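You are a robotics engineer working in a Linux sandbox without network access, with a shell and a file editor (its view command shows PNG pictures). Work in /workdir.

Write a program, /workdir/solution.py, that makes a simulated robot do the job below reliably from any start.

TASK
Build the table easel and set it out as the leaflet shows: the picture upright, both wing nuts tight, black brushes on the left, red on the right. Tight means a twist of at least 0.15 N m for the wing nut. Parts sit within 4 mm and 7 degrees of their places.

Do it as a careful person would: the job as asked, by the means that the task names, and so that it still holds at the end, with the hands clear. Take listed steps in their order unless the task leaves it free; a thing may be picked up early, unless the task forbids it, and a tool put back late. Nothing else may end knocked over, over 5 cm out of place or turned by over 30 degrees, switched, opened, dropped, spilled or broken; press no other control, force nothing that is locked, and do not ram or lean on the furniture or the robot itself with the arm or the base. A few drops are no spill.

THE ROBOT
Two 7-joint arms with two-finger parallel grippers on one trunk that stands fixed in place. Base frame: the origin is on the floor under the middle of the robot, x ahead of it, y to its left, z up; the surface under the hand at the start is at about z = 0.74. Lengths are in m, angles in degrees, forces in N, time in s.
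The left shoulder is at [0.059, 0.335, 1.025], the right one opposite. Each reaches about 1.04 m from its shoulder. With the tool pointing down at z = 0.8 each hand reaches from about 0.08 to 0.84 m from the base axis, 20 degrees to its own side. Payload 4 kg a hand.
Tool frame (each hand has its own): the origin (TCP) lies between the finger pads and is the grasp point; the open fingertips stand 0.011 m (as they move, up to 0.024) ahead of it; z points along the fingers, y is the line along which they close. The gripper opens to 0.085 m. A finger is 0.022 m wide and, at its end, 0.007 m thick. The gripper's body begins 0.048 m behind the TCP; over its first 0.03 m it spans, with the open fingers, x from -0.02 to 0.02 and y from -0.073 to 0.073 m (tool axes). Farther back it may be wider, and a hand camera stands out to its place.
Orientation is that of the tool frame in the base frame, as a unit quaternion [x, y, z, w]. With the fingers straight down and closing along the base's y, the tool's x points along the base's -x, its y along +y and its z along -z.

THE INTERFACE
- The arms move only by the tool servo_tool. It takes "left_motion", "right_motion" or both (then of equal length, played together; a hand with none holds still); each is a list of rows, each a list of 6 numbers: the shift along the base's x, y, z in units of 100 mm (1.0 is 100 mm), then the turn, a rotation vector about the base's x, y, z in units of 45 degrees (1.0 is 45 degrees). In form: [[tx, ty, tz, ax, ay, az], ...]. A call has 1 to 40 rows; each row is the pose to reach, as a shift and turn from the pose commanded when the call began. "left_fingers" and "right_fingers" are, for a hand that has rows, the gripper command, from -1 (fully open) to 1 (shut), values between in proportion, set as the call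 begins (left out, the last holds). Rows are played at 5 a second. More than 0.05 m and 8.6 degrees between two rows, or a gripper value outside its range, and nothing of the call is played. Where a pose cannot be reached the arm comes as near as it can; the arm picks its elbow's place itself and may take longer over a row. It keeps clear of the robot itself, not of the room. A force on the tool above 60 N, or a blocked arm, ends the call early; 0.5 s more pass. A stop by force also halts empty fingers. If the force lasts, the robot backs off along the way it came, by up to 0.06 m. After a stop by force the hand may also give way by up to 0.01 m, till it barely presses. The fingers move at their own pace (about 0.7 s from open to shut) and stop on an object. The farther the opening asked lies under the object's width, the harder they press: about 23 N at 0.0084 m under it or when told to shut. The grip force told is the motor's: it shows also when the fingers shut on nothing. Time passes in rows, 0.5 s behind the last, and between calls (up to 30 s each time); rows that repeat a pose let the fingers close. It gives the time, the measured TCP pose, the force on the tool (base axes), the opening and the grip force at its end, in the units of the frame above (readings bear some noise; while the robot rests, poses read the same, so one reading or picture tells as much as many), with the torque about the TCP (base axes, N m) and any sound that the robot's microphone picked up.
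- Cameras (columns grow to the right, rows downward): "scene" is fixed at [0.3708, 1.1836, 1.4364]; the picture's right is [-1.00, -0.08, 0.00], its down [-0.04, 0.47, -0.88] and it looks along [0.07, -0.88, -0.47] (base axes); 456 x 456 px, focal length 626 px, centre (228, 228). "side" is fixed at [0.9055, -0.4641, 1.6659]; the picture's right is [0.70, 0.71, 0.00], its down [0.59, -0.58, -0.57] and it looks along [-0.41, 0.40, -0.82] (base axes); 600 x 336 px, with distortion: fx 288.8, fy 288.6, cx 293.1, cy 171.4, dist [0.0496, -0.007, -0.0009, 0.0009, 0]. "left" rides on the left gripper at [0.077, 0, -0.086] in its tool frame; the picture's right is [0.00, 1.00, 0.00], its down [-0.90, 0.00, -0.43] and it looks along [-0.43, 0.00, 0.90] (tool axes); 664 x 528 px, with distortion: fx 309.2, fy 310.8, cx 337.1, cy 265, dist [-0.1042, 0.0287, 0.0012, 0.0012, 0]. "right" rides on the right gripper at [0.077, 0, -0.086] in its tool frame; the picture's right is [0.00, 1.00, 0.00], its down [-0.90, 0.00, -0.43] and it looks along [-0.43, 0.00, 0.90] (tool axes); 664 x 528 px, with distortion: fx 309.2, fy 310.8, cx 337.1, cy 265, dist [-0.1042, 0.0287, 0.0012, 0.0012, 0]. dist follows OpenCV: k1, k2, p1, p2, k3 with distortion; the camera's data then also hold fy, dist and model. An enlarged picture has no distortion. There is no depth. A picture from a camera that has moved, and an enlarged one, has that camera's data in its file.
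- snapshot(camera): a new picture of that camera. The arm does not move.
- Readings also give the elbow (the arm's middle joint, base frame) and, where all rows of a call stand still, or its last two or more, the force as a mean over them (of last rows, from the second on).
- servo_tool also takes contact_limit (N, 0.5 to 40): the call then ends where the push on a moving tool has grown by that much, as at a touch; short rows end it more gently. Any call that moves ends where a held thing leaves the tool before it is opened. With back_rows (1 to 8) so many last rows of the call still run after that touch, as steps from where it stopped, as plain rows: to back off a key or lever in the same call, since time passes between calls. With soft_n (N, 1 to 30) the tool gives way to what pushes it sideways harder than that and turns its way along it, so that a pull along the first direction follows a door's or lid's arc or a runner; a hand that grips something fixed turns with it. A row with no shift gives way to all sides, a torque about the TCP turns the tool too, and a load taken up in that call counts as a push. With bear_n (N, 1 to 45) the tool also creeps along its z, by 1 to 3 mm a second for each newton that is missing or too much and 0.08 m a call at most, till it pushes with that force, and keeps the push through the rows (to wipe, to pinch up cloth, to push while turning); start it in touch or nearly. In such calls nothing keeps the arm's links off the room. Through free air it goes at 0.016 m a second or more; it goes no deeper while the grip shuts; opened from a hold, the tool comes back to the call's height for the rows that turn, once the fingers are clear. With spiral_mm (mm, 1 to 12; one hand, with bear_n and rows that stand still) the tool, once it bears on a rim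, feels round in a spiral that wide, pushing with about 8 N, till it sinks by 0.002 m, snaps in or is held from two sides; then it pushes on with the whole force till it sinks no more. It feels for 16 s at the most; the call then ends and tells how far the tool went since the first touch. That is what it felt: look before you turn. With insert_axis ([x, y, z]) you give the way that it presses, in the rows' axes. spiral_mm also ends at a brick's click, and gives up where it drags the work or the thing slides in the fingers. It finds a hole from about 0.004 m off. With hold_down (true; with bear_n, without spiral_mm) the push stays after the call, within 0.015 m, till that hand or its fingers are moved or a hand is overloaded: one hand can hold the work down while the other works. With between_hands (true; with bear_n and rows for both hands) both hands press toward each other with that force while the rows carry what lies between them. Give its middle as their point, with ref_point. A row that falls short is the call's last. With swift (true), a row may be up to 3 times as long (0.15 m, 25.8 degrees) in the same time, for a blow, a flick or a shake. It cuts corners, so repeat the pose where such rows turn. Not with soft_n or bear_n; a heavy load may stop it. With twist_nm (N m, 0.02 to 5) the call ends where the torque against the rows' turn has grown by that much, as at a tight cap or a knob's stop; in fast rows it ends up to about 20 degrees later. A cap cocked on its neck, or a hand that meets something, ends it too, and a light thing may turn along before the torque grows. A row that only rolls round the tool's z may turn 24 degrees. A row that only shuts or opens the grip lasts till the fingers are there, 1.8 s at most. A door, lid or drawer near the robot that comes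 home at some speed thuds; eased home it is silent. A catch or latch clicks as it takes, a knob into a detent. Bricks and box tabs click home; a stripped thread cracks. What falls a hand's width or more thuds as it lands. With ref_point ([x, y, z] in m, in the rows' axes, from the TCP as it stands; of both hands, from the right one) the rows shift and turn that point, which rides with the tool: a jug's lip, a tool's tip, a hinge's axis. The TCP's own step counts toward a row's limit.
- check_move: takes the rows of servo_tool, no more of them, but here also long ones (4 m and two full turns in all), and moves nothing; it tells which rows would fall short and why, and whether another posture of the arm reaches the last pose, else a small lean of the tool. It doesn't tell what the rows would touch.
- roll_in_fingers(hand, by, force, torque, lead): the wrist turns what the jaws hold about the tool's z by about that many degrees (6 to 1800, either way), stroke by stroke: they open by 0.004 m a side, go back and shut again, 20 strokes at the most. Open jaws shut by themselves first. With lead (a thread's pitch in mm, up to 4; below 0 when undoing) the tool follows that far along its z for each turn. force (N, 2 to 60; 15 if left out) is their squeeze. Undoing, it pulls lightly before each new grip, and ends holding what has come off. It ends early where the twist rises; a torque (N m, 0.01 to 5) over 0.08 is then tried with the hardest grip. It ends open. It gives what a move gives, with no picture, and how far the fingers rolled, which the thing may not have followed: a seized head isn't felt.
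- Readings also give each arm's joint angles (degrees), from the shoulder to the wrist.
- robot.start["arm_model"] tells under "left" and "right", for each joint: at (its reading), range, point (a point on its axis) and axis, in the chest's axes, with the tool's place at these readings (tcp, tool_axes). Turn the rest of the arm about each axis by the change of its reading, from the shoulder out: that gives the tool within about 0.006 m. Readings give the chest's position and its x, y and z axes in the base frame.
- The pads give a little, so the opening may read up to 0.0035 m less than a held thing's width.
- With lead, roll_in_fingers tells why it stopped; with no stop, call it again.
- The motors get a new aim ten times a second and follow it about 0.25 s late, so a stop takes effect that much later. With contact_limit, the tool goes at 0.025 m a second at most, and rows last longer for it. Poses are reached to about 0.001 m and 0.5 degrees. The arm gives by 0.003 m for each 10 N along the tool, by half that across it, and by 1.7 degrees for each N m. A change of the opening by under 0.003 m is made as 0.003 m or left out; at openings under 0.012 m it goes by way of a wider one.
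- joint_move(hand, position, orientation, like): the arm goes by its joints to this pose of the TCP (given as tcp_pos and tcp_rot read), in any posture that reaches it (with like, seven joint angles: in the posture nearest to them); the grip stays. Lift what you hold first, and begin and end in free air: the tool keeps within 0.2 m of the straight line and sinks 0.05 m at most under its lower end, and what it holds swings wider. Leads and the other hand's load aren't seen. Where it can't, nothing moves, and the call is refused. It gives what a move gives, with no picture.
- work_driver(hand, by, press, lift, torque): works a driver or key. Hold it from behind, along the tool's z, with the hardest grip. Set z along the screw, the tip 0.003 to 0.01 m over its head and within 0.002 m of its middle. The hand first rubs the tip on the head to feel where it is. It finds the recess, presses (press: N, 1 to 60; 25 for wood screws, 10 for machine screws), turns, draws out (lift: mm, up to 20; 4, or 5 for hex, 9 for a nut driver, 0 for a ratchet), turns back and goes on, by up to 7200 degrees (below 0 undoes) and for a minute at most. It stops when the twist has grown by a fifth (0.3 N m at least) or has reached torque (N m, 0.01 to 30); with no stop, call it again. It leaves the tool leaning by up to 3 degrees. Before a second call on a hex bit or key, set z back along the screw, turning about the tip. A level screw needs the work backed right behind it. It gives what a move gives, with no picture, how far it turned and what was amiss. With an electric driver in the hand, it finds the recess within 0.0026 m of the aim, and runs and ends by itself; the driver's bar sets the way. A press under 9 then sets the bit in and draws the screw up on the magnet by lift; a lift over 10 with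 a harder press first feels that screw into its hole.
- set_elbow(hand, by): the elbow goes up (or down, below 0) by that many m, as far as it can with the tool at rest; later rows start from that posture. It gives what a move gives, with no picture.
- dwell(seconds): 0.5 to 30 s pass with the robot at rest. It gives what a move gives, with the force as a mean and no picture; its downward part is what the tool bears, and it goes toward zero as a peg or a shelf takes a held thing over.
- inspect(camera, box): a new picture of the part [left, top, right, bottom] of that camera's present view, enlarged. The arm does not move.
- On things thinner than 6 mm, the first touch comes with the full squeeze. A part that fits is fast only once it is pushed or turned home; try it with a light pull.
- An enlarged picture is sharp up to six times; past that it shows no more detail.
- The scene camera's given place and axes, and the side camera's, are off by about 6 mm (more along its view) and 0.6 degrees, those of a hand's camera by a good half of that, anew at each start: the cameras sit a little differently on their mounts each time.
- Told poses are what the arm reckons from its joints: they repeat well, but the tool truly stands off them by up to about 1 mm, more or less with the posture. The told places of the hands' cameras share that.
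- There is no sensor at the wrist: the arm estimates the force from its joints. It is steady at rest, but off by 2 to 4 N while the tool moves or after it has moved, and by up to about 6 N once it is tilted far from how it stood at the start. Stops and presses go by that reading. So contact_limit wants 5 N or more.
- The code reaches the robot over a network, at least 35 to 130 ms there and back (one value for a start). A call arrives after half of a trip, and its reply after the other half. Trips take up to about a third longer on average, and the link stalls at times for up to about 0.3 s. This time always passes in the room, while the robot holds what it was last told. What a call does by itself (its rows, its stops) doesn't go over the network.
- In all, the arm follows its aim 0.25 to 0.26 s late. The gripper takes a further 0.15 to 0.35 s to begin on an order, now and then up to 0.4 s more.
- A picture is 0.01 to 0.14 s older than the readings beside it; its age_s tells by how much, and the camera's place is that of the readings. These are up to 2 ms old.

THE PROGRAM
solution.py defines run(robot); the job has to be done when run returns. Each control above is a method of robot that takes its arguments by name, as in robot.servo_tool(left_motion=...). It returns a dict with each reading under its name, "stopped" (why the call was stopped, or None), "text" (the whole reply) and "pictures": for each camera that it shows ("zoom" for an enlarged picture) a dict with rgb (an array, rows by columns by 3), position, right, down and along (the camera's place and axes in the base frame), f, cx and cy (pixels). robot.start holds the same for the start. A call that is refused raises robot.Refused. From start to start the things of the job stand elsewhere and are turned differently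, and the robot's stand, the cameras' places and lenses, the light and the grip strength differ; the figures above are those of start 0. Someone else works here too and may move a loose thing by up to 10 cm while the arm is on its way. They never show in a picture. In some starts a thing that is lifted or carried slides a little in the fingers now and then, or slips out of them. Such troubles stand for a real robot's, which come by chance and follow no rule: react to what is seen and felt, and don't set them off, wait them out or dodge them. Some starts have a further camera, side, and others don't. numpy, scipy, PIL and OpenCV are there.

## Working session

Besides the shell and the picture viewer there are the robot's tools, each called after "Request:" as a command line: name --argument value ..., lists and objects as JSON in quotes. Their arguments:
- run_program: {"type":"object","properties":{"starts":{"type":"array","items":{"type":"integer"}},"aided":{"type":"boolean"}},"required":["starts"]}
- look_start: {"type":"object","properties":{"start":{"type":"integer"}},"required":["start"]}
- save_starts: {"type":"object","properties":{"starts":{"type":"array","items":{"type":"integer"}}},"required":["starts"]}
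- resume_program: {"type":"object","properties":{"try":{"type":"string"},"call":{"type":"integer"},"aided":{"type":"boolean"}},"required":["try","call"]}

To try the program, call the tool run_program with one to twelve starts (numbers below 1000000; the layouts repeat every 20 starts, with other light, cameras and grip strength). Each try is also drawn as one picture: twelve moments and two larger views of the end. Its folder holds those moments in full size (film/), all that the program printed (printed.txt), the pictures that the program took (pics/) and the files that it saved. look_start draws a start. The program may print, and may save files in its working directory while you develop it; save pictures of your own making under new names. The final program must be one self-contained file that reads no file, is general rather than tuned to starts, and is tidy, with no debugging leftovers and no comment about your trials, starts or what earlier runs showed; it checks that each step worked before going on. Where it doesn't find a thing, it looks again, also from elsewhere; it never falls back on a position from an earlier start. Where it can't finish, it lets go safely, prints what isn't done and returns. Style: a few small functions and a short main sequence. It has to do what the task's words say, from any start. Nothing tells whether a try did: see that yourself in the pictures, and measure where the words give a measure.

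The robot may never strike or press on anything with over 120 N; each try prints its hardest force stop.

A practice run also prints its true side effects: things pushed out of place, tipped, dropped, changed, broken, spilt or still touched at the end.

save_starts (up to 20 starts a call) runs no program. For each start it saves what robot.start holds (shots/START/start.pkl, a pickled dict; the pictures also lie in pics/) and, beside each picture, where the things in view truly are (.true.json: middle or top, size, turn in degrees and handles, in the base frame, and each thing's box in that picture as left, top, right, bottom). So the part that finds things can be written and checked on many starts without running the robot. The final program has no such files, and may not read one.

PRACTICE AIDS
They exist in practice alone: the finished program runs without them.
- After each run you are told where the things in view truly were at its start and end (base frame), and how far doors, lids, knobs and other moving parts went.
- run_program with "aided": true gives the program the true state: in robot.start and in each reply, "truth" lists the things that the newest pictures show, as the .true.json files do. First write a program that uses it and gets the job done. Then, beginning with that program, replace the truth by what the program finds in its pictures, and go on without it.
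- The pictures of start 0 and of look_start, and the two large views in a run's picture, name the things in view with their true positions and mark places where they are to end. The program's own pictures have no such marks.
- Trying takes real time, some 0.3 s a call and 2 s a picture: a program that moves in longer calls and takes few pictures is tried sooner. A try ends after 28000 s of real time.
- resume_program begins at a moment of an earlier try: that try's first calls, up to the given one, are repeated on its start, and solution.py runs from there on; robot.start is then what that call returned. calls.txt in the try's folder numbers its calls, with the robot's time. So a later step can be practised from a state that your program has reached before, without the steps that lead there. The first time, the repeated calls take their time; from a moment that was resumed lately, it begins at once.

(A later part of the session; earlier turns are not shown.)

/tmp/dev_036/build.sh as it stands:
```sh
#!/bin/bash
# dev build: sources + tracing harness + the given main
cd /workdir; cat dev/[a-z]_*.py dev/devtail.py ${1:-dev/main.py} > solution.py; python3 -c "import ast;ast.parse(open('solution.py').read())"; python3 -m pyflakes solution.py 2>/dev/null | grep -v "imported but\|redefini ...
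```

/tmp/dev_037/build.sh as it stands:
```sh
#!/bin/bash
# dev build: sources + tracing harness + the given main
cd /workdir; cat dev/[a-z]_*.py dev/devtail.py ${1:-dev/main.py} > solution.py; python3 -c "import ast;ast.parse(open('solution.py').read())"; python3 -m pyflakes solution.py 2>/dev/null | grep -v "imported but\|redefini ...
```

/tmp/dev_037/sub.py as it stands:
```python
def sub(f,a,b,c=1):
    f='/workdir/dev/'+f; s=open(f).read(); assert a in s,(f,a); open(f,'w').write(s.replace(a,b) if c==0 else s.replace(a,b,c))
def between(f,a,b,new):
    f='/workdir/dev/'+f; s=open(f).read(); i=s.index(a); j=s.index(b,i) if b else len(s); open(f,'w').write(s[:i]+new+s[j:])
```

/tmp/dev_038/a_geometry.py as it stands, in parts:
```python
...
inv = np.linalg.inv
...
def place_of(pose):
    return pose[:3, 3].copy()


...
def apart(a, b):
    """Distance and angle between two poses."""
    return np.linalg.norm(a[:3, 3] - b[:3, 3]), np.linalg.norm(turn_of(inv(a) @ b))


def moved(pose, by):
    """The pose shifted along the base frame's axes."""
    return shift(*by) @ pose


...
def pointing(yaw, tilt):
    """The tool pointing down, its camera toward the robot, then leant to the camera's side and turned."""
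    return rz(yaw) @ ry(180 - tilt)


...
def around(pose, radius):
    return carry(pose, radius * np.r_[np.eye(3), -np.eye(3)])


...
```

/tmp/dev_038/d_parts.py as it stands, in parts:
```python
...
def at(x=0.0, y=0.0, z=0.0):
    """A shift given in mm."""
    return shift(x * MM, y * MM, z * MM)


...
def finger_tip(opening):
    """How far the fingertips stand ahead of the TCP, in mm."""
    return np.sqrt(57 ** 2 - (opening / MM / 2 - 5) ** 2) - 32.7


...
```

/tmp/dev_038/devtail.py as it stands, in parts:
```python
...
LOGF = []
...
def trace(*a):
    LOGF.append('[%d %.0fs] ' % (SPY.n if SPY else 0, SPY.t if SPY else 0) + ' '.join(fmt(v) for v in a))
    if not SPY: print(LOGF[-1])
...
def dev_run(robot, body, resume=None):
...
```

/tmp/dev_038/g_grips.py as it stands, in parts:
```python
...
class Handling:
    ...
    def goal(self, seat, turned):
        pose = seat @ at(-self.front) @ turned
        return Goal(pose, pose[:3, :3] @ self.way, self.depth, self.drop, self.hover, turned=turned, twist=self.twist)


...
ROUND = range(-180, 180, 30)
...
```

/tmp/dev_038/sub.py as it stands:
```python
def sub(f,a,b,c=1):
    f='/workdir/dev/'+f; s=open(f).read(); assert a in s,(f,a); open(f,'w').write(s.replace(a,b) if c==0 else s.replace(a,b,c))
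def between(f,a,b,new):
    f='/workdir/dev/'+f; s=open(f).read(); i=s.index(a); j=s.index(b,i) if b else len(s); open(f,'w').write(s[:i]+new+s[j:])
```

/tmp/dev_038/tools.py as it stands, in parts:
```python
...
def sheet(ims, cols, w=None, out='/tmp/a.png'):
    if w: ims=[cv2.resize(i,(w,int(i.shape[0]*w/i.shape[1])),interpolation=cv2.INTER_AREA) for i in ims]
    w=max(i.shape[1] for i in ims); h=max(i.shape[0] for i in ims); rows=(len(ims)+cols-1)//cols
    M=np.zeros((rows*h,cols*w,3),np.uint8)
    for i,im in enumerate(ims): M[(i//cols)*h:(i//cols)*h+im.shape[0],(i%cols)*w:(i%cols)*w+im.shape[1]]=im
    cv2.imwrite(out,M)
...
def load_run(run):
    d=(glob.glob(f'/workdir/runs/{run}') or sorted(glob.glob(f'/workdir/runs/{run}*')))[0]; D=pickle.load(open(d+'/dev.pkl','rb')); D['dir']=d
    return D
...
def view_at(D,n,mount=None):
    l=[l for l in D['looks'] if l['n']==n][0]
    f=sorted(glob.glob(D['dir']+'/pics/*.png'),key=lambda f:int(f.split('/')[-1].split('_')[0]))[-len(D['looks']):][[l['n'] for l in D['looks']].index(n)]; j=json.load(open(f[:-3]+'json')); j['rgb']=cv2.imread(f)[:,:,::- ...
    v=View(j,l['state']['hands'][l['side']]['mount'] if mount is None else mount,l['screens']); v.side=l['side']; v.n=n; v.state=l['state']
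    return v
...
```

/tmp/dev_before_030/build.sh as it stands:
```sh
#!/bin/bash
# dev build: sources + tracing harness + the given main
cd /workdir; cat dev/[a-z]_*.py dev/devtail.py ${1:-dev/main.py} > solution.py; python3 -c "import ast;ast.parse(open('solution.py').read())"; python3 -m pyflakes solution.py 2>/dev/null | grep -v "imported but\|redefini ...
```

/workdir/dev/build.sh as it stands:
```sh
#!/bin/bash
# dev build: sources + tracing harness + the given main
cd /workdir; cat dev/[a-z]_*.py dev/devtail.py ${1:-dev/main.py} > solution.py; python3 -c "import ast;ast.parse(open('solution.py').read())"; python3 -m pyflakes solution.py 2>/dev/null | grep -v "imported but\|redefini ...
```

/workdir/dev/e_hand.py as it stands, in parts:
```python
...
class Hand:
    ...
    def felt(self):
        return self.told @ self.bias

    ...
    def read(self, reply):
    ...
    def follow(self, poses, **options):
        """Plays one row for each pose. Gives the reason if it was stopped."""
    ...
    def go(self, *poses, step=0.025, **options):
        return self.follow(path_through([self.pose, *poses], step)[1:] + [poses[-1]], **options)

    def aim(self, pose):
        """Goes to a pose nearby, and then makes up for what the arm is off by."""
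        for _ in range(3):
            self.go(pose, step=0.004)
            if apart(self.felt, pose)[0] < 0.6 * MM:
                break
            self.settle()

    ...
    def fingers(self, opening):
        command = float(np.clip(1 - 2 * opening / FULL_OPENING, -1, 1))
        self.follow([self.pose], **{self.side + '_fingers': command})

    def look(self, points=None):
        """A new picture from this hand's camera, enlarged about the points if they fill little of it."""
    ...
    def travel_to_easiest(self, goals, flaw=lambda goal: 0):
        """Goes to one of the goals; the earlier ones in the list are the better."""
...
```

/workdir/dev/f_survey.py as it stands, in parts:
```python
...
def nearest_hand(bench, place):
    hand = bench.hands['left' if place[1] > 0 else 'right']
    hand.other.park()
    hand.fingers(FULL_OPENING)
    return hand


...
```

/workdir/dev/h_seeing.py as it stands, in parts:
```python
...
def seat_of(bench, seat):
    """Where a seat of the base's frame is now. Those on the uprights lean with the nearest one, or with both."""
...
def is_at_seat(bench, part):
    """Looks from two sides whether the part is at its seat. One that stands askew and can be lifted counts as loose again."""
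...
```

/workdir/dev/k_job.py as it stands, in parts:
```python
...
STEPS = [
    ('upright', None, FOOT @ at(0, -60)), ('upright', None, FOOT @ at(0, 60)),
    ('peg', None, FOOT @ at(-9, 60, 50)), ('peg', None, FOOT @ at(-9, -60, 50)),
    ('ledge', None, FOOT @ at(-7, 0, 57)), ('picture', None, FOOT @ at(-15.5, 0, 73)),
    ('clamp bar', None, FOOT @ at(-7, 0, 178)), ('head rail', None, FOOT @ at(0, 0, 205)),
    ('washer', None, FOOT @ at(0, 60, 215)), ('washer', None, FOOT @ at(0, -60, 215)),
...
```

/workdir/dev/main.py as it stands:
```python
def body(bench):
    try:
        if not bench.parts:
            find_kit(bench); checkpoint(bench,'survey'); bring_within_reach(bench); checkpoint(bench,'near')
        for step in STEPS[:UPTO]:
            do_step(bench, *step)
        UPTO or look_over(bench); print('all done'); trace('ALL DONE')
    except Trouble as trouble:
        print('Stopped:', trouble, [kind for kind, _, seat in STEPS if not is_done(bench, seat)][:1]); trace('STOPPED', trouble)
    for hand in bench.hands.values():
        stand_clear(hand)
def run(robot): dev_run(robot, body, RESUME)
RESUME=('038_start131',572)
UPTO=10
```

View /tmp/a.png

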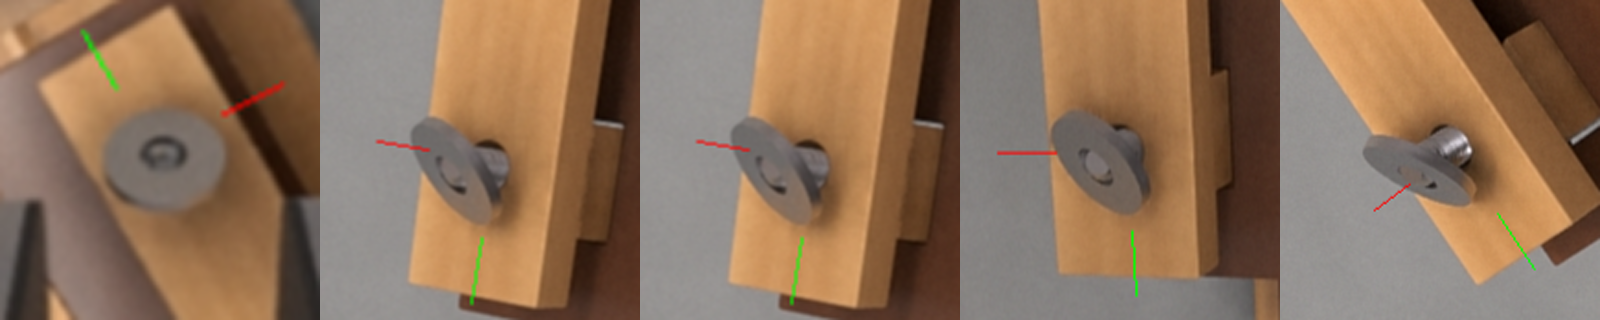

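```bash
cd /workdir; cat > dev/main_t.py <<'E'
def body(bench):
    part=bench.lost.pop(); bench.parts.append(part); home=seat_of(bench,STEPS[8][2]); part.pose=home
    hand = nearest_hand(bench, place_of(home))
    hand.fingers(0.011)
    hand.travel_to_easiest([home @ at(z=50) @ pointing(yaw, tilt) @ at(-8 * np.sign(tilt), 0, -finger_tip(0.011))
                            for tilt in (0, -15, 15, -30) for yaw in ROUND])
    above = hand.pose
    for d in (0.028,0.036,0.041,0.045,0.048,0.04,0.02):
        hand.go(moved(above, -d * home[:3, 2]),step=0.002)
        hand.look(around(home,0.025)); trace('at',d,inv(home)@hand.felt@at(z=finger_tip(.011)),hand.opening*1000,hand.force); print(LOGF[-1])
def run(robot): dev_run(robot, body, ('038_start131',572))
E
bash dev/build.sh dev/main_t.py
```

```text
(no output)
```

Request:
resume_program --try "038_start131" --call 572

```text
start 131: the program ran to its end; ended at 929 s after 17 calls; force stops 0; side effects: none; picture: runs/040_start131/film.png
truly, at the start (base frame, m): easel base middle [0.489, -0.042, 0.77], turned -86.0 degrees; easel upright middle [0.597, 0.347, 0.859], turned -81.0 degrees; ledge peg middle [0.409, -0.266, 0.761], turned -90.0 degrees; steel washer middle [0.406, -0.366, 0.756], turned -90.0 degrees; blue water pot middle [0.666, -0.124, 0.761], turned -69.0 degrees; easel upright middle [0.615, 0.229, 0.859], turned -81.0 degrees; ledge peg middle [0.41, -0.316, 0.761], turned -90.0 degrees; steel washer middle [0.406, -0.416, 0.756], turned -90.0 degrees; blue water pot middle [0.723, -0.428, 0.761], turned 20.0 degrees; easel ledge middle [0.5, 0.272, 0.757], turned -81.0 degrees; painted landscape block middle [0.554, 0.28, 0.798], turned -81.0 degrees; easel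 clamp bar middle [0.436, 0.262, 0.758], turned -81.0 degrees; easel head rail middle [0.373, 0.252, 0.758], turned -81.0 degrees; four well china palette middle [0.467, -0.34, 0.754], turned -90.0 degrees; black mop paintbrush middle [0.583, -0.265, 0.83], turned -90.0 degrees; black mop paintbrush middle [0.584, -0.365, 0.83], turned -90.0 degrees
truly, at the end (base frame, m): easel base middle [0.499, -0.044, 0.77], turned -84.0 degrees; easel upright middle [0.579, -0.096, 0.875], turned -84.0 degrees; steel washer middle [0.591, 0.025, 0.984], turned -116.0 degrees; blue water pot middle [0.666, -0.124, 0.761], turned -69.0 degrees; easel upright middle [0.567, 0.023, 0.875], turned -84.0 degrees; steel washer middle [0.406, -0.416, 0.756], turned -90.0 degrees; blue water pot middle [0.723, -0.428, 0.761], turned 20.0 degrees; easel ledge middle [0.558, -0.038, 0.833], turned -84.0 degrees; painted landscape block middle [0.561, -0.038, 0.891], turned -84.0 degrees; easel clamp bar middle [0.581, -0.037, 0.944], turned -84.0 degrees; easel head rail middle [0.595, -0.036, 0.97], turned -84.0 degrees; four well china palette middle [0.467, -0.341, 0.754], turned -90.0 degrees; black mop paintbrush middle [0.583, -0.265, 0.83], turned -90.0 degrees; black mop paintbrush middle [0.584, -0.365, 0.83], turned -90.0 degrees; red sable paintbrush middle [0.584, -0.315, 0.826], turned -90.0 degrees; red sable paintbrush middle [0.585, -0.415, 0.826], turned -90.0 degrees
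[577 919s] at 0.028 <3.2 -7.7 24.2|148.6 -85.9 20.2> 11.3 [ 1.6 -1.6  1.2]
[579 921s] at 0.036 <3.5 -7.2 16.5|148.4 -85.7 19.7> 11.3 [ 1.8 -1.9  1. ]
[581 922s] at 0.041 <3.6 -7.6 10.6|148.4 -85.7 19.7> 11.3 [ 1.8 -1.1  0.9]
[583 923s] at 0.045 <3.0 -6.6 7.1|148.4 -85.7 19.7> 11.5 [ 1.8 -1.1  0.8]
[585 924s] at 0.048 <3.3 -6.8 4.5|148.4 -85.7 19.8> 11.5 [ 2.6 -0.4  2.9]
[587 926s] at 0.04 <3.8 -7.1 11.3|148.4 -85.7 19.7> 11.5 [ 1.6 -1.2 -0.1]
[589 929s] at 0.02 <4.2 -7.0 32.0|148.4 -85.7 19.7> 11.3 [ 0.4 -0.9  0.2]
[589 929s] real 21.5 cpu 0.95
```

```bash
cd /workdir; python3 - <<'E'
exec(open('/workdir/dev/tools.py').read())
D=load_run('040_start131'); sheet([np.ascontiguousarray(view_at(D,l['n']).rgb[:,:,::-1]) for l in D['looks']],4,400)
E
```

```text
(no output)
```

View /tmp/a.png

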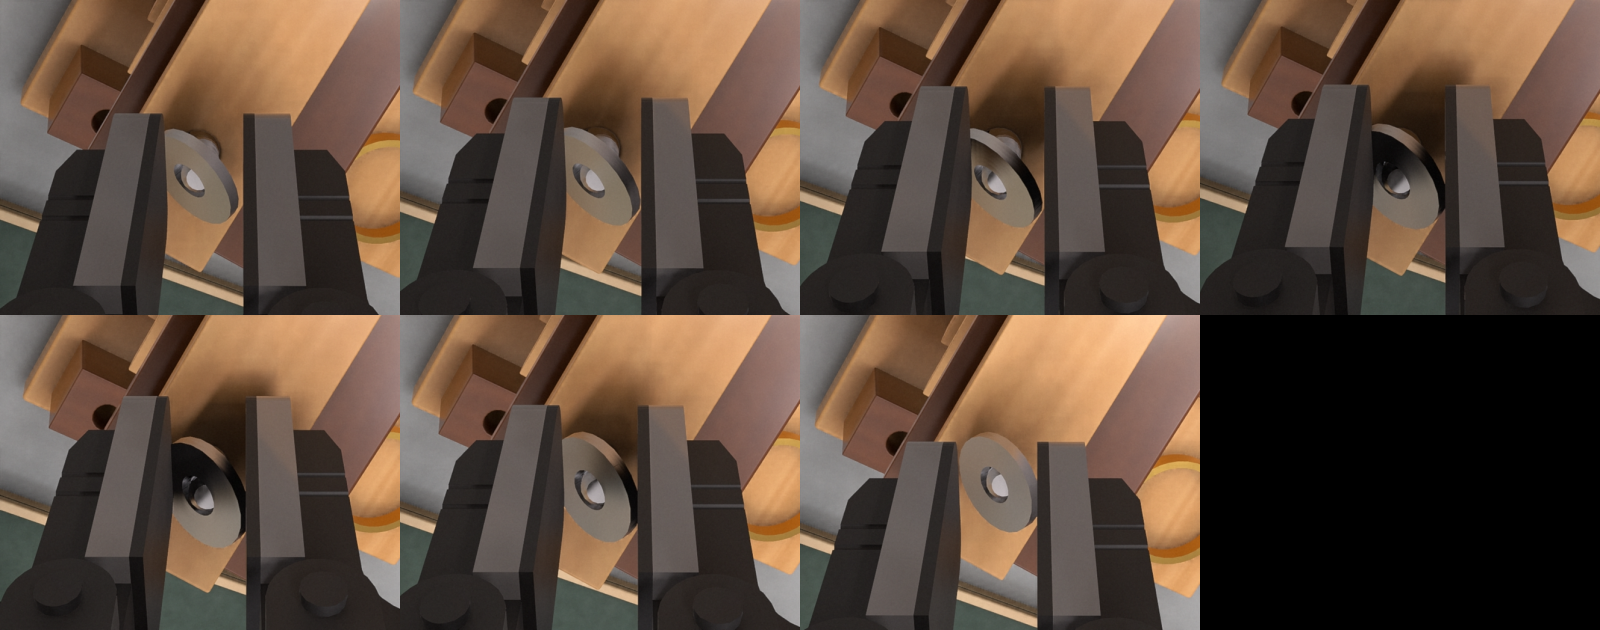

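```bash
cd /workdir; sed -i 's/0\.011)/0.007)/g; s/(\.011)/(.007)/' dev/main_t.py; python3 - <<'E'
exec(open('/workdir/dev/sub.py').read())
sub('i_handling.py',"hand.fingers(0.011)","hand.fingers(0.007)")
sub('i_handling.py',"-finger_tip(0.011))","-finger_tip(0.007))")
E
bash dev/build.sh dev/main_t.py
```

```text
(no output)
```

Request:
resume_program --try "038_start131" --call 572

```text
start 131: the program ran to its end; ended at 930 s after 17 calls; force stops 0; side effects: none; picture: runs/041_start131/film.png
truly, at the start (base frame, m): easel base middle [0.489, -0.042, 0.77], turned -86.0 degrees; easel upright middle [0.597, 0.347, 0.859], turned -81.0 degrees; ledge peg middle [0.409, -0.266, 0.761], turned -90.0 degrees; steel washer middle [0.406, -0.366, 0.756], turned -90.0 degrees; blue water pot middle [0.666, -0.124, 0.761], turned -69.0 degrees; easel upright middle [0.615, 0.229, 0.859], turned -81.0 degrees; ledge peg middle [0.41, -0.316, 0.761], turned -90.0 degrees; steel washer middle [0.406, -0.416, 0.756], turned -90.0 degrees; blue water pot middle [0.723, -0.428, 0.761], turned 20.0 degrees; easel ledge middle [0.5, 0.272, 0.757], turned -81.0 degrees; painted landscape block middle [0.554, 0.28, 0.798], turned -81.0 degrees; easel clamp bar middle [0.436, 0.262, 0.758], turned -81.0 degrees; easel head rail middle [0.373, 0.252, 0.758], turned -81.0 degrees; four well china palette middle [0.467, -0.34, 0.754], turned -90.0 degrees; black mop paintbrush middle [0.583, -0.265, 0.83], turned -90.0 degrees; black mop paintbrush middle [0.584, -0.365, 0.83], turned -90.0 degrees
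truly, at the end (base frame, m): easel base middle [0.499, -0.044, 0.77], turned -84.0 degrees; easel upright middle [0.579, -0.096, 0.875], turned -84.0 degrees; steel washer middle [0.592, 0.025, 0.983], turned -78.0 degrees; blue water pot middle [0.666, -0.124, 0.761], turned -69.0 degrees; easel upright middle [0.567, 0.022, 0.875], turned -84.0 degrees; steel washer middle [0.406, -0.416, 0.756], turned -90.0 degrees; blue water pot middle [0.723, -0.428, 0.761], turned 20.0 degrees; easel ledge middle [0.558, -0.038, 0.834], turned -84.0 degrees; painted landscape block middle [0.561, -0.038, 0.891], turned -84.0 degrees; easel clamp bar middle [0.581, -0.037, 0.944], turned -84.0 degrees; easel head rail middle [0.594, -0.036, 0.97], turned -84.0 degrees; four well china palette middle [0.467, -0.341, 0.754], turned -90.0 degrees; black mop paintbrush middle [0.583, -0.265, 0.83], turned -90.0 degrees; black mop paintbrush middle [0.584, -0.365, 0.83], turned -90.0 degrees; red sable paintbrush middle [0.584, -0.315, 0.826], turned -90.0 degrees; red sable paintbrush middle [0.585, -0.415, 0.826], turned -90.0 degrees
[577 919s] at 0.028 <2.9 -7.9 23.4|148.7 -85.9 20.2> 6.9 [ 1.4 -1.6  1.3]
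[579 920s] at 0.036 <3.4 -7.2 15.9|148.4 -85.7 19.7> 6.9 [ 1.6 -1.6  1.6]
[581 922s] at 0.041 <2.9 -7.9 11.5|148.4 -85.7 19.6> 7.1 [ 0.9 -1.6  2.5]
[583 923s] at 0.045 <3.2 -7.0 11.1|148.4 -85.8 20.0> 8 [ 2.  -0.8  7.4]
[585 925s] at 0.048 <4.0 -6.8 1.2|148.5 -85.7 19.7> 7.6 [ 2.7 -0.9  3. ]
[587 927s] at 0.04 <3.7 -7.0 10.6|148.4 -85.7 19.7> 6.9 [ 0.8 -1.5  1.1]
[589 930s] at 0.02 <3.8 -7.0 30.8|148.4 -85.7 19.7> 6.9 [ 1.2 -1.7  0.8]
[589 930s] real 27.6 cpu 0.987
```

```bash
cd /workdir; python3 - <<'E'
exec(open('/workdir/dev/tools.py').read())
D=load_run('041_start131'); sheet([np.ascontiguousarray(view_at(D,l['n']).rgb[:,:,::-1]) for l in D['looks']],4,300)
E
```

```text
(no output)
```

View /tmp/a.png

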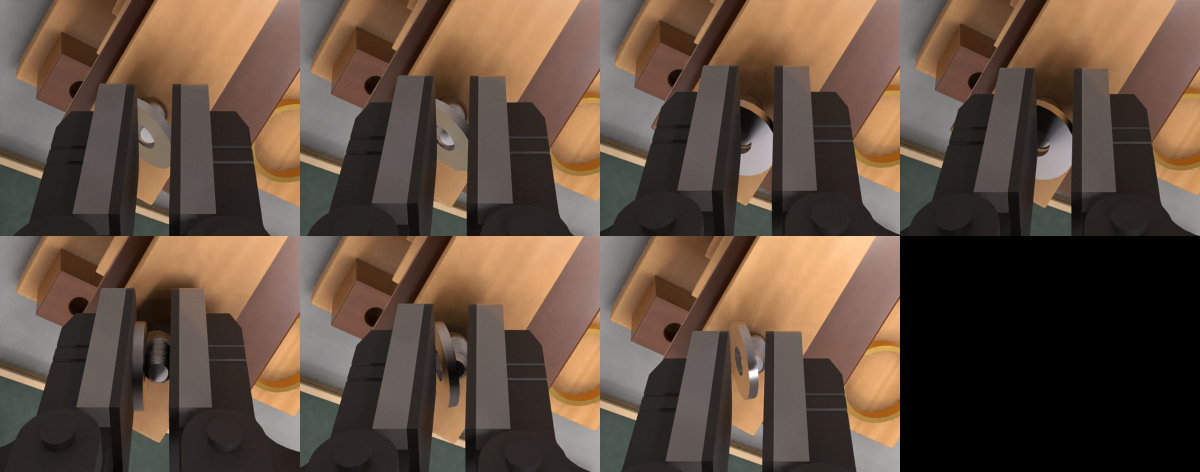

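```bash
cd /workdir; cat > dev/main_t.py <<'E'
def body(bench):
    part=bench.lost.pop(); bench.parts.append(part); home=seat_of(bench,STEPS[8][2]); part.pose=home
    hand = nearest_hand(bench, place_of(home))
    hand.fingers(0)
    hand.travel_to_easiest([home @ at(z=50) @ pointing(yaw, tilt) @ at(-4 * np.sign(tilt), 0, -finger_tip(0))
                            for tilt in (0, -8, 8, -16, 16) for yaw in ROUND], lambda goal: 2*apart(goal, goal)[0] + 20*(1+goal[:3,2]@home[:3,2]))
    above = hand.pose
    def rep(): hand.look(around(home,0.025)); trace('at',inv(home)@hand.felt@at(z=finger_tip(0)),hand.opening*1000,hand.force); print(LOGF[-1])
    hand.aim(moved(above, -0.028 * home[:3, 2])); rep()
    hand.go(moved(above, -0.036 * home[:3, 2]),step=.002); rep()
    hand.follow([hand.pose]*3, bear_n=4, spiral_mm=4, insert_axis=(-home[:3,2]).tolist()); print(LOGF[-1][:400]); rep()
    hand.go(above,step=.008); rep()
    hand.fingers(.05); rep()
    print(is_at_seat(bench,part))
def run(robot): dev_run(robot, body, ('038_start131',572))
E
bash dev/build.sh dev/main_t.py
```

```text
(no output)
```

Request:
resume_program --try "038_start131" --call 572

```text
start 131: the program ran to its end; ended at 951 s after 21 calls; force stops 0; side effects: none; picture: runs/042_start131/film.png
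truly, at the start (base frame, m): easel base middle [0.489, -0.042, 0.77], turned -86.0 degrees; easel upright middle [0.597, 0.347, 0.859], turned -81.0 degrees; ledge peg middle [0.409, -0.266, 0.761], turned -90.0 degrees; steel washer middle [0.406, -0.366, 0.756], turned -90.0 degrees; blue water pot middle [0.666, -0.124, 0.761], turned -69.0 degrees; easel upright middle [0.615, 0.229, 0.859], turned -81.0 degrees; ledge peg middle [0.41, -0.316, 0.761], turned -90.0 degrees; steel washer middle [0.406, -0.416, 0.756], turned -90.0 degrees; blue water pot middle [0.723, -0.428, 0.761], turned 20.0 degrees; easel ledge middle [0.5, 0.272, 0.757], turned -81.0 degrees; painted landscape block middle [0.554, 0.28, 0.798], turned -81.0 degrees; easel clamp bar middle [0.436, 0.262, 0.758], turned -81.0 degrees; easel head rail middle [0.373, 0.252, 0.758], turned -81.0 degrees; four well china palette middle [0.467, -0.34, 0.754], turned -90.0 degrees; black mop paintbrush middle [0.583, -0.265, 0.83], turned -90.0 degrees; black mop paintbrush middle [0.584, -0.365, 0.83], turned -90.0 degrees
truly, at the end (base frame, m): easel base middle [0.499, -0.044, 0.77], turned -84.0 degrees; easel upright middle [0.579, -0.096, 0.875], turned -84.0 degrees; steel washer middle [0.589, 0.025, 0.976], turned -121.0 degrees; blue water pot middle [0.666, -0.124, 0.761], turned -69.0 degrees; easel upright middle [0.567, 0.023, 0.875], turned -84.0 degrees; steel washer middle [0.406, -0.416, 0.756], turned -90.0 degrees; blue water pot middle [0.723, -0.428, 0.761], turned 20.0 degrees; easel ledge middle [0.558, -0.038, 0.833], turned -84.0 degrees; painted landscape block middle [0.561, -0.037, 0.891], turned -84.0 degrees; easel clamp bar middle [0.581, -0.035, 0.944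], turned -84.0 degrees; easel head rail middle [0.594, -0.034, 0.97], turned -84.0 degrees; four well china palette middle [0.467, -0.341, 0.754], turned -90.0 degrees; black mop paintbrush middle [0.583, -0.265, 0.83], turned -90.0 degrees; black mop paintbrush middle [0.584, -0.365, 0.83], turned -90.0 degrees; red sable paintbrush middle [0.584, -0.315, 0.826], turned -90.0 degrees; red sable paintbrush middle [0.585, -0.415, 0.826], turned -90.0 degrees
[579 920s] at <3.3 -2.5 22.2|171.6 -45.7 12.2> 0 [ 0.8 -0.5  0.6]
[581 922s] at <2.6 -2.6 15.0|171.7 -45.7 12.3> 0 [ 1.1 -0.9  1. ]
[582 939s]   * servo_tool the left tool went since the first touch: [0.0008, -0.0004, 0.0]
[583 939s] at <4.0 -3.2 9.8|171.2 -47.5 12.4> 0 [ 1.  -0.2  4.9]
[585 941s] at <4.1 -2.1 48.3|171.9 -44.7 11.7> 0 [ 0.8 -1.1  0.7]
[587 943s] at <4.0 -2.1 48.3|171.9 -44.7 11.7> 49.9 [ 0.9 -1.2  0.5]
True
[593 951s] real 68 cpu 2.13
```

```bash
cd /workdir; python3 - <<'E'
exec(open('/workdir/dev/tools.py').read())
D=load_run('042_start131'); sheet([np.ascontiguousarray(view_at(D,l['n']).rgb[:,:,::-1]) for l in D['looks']],4,330)
E
```

```text
(no output)
```

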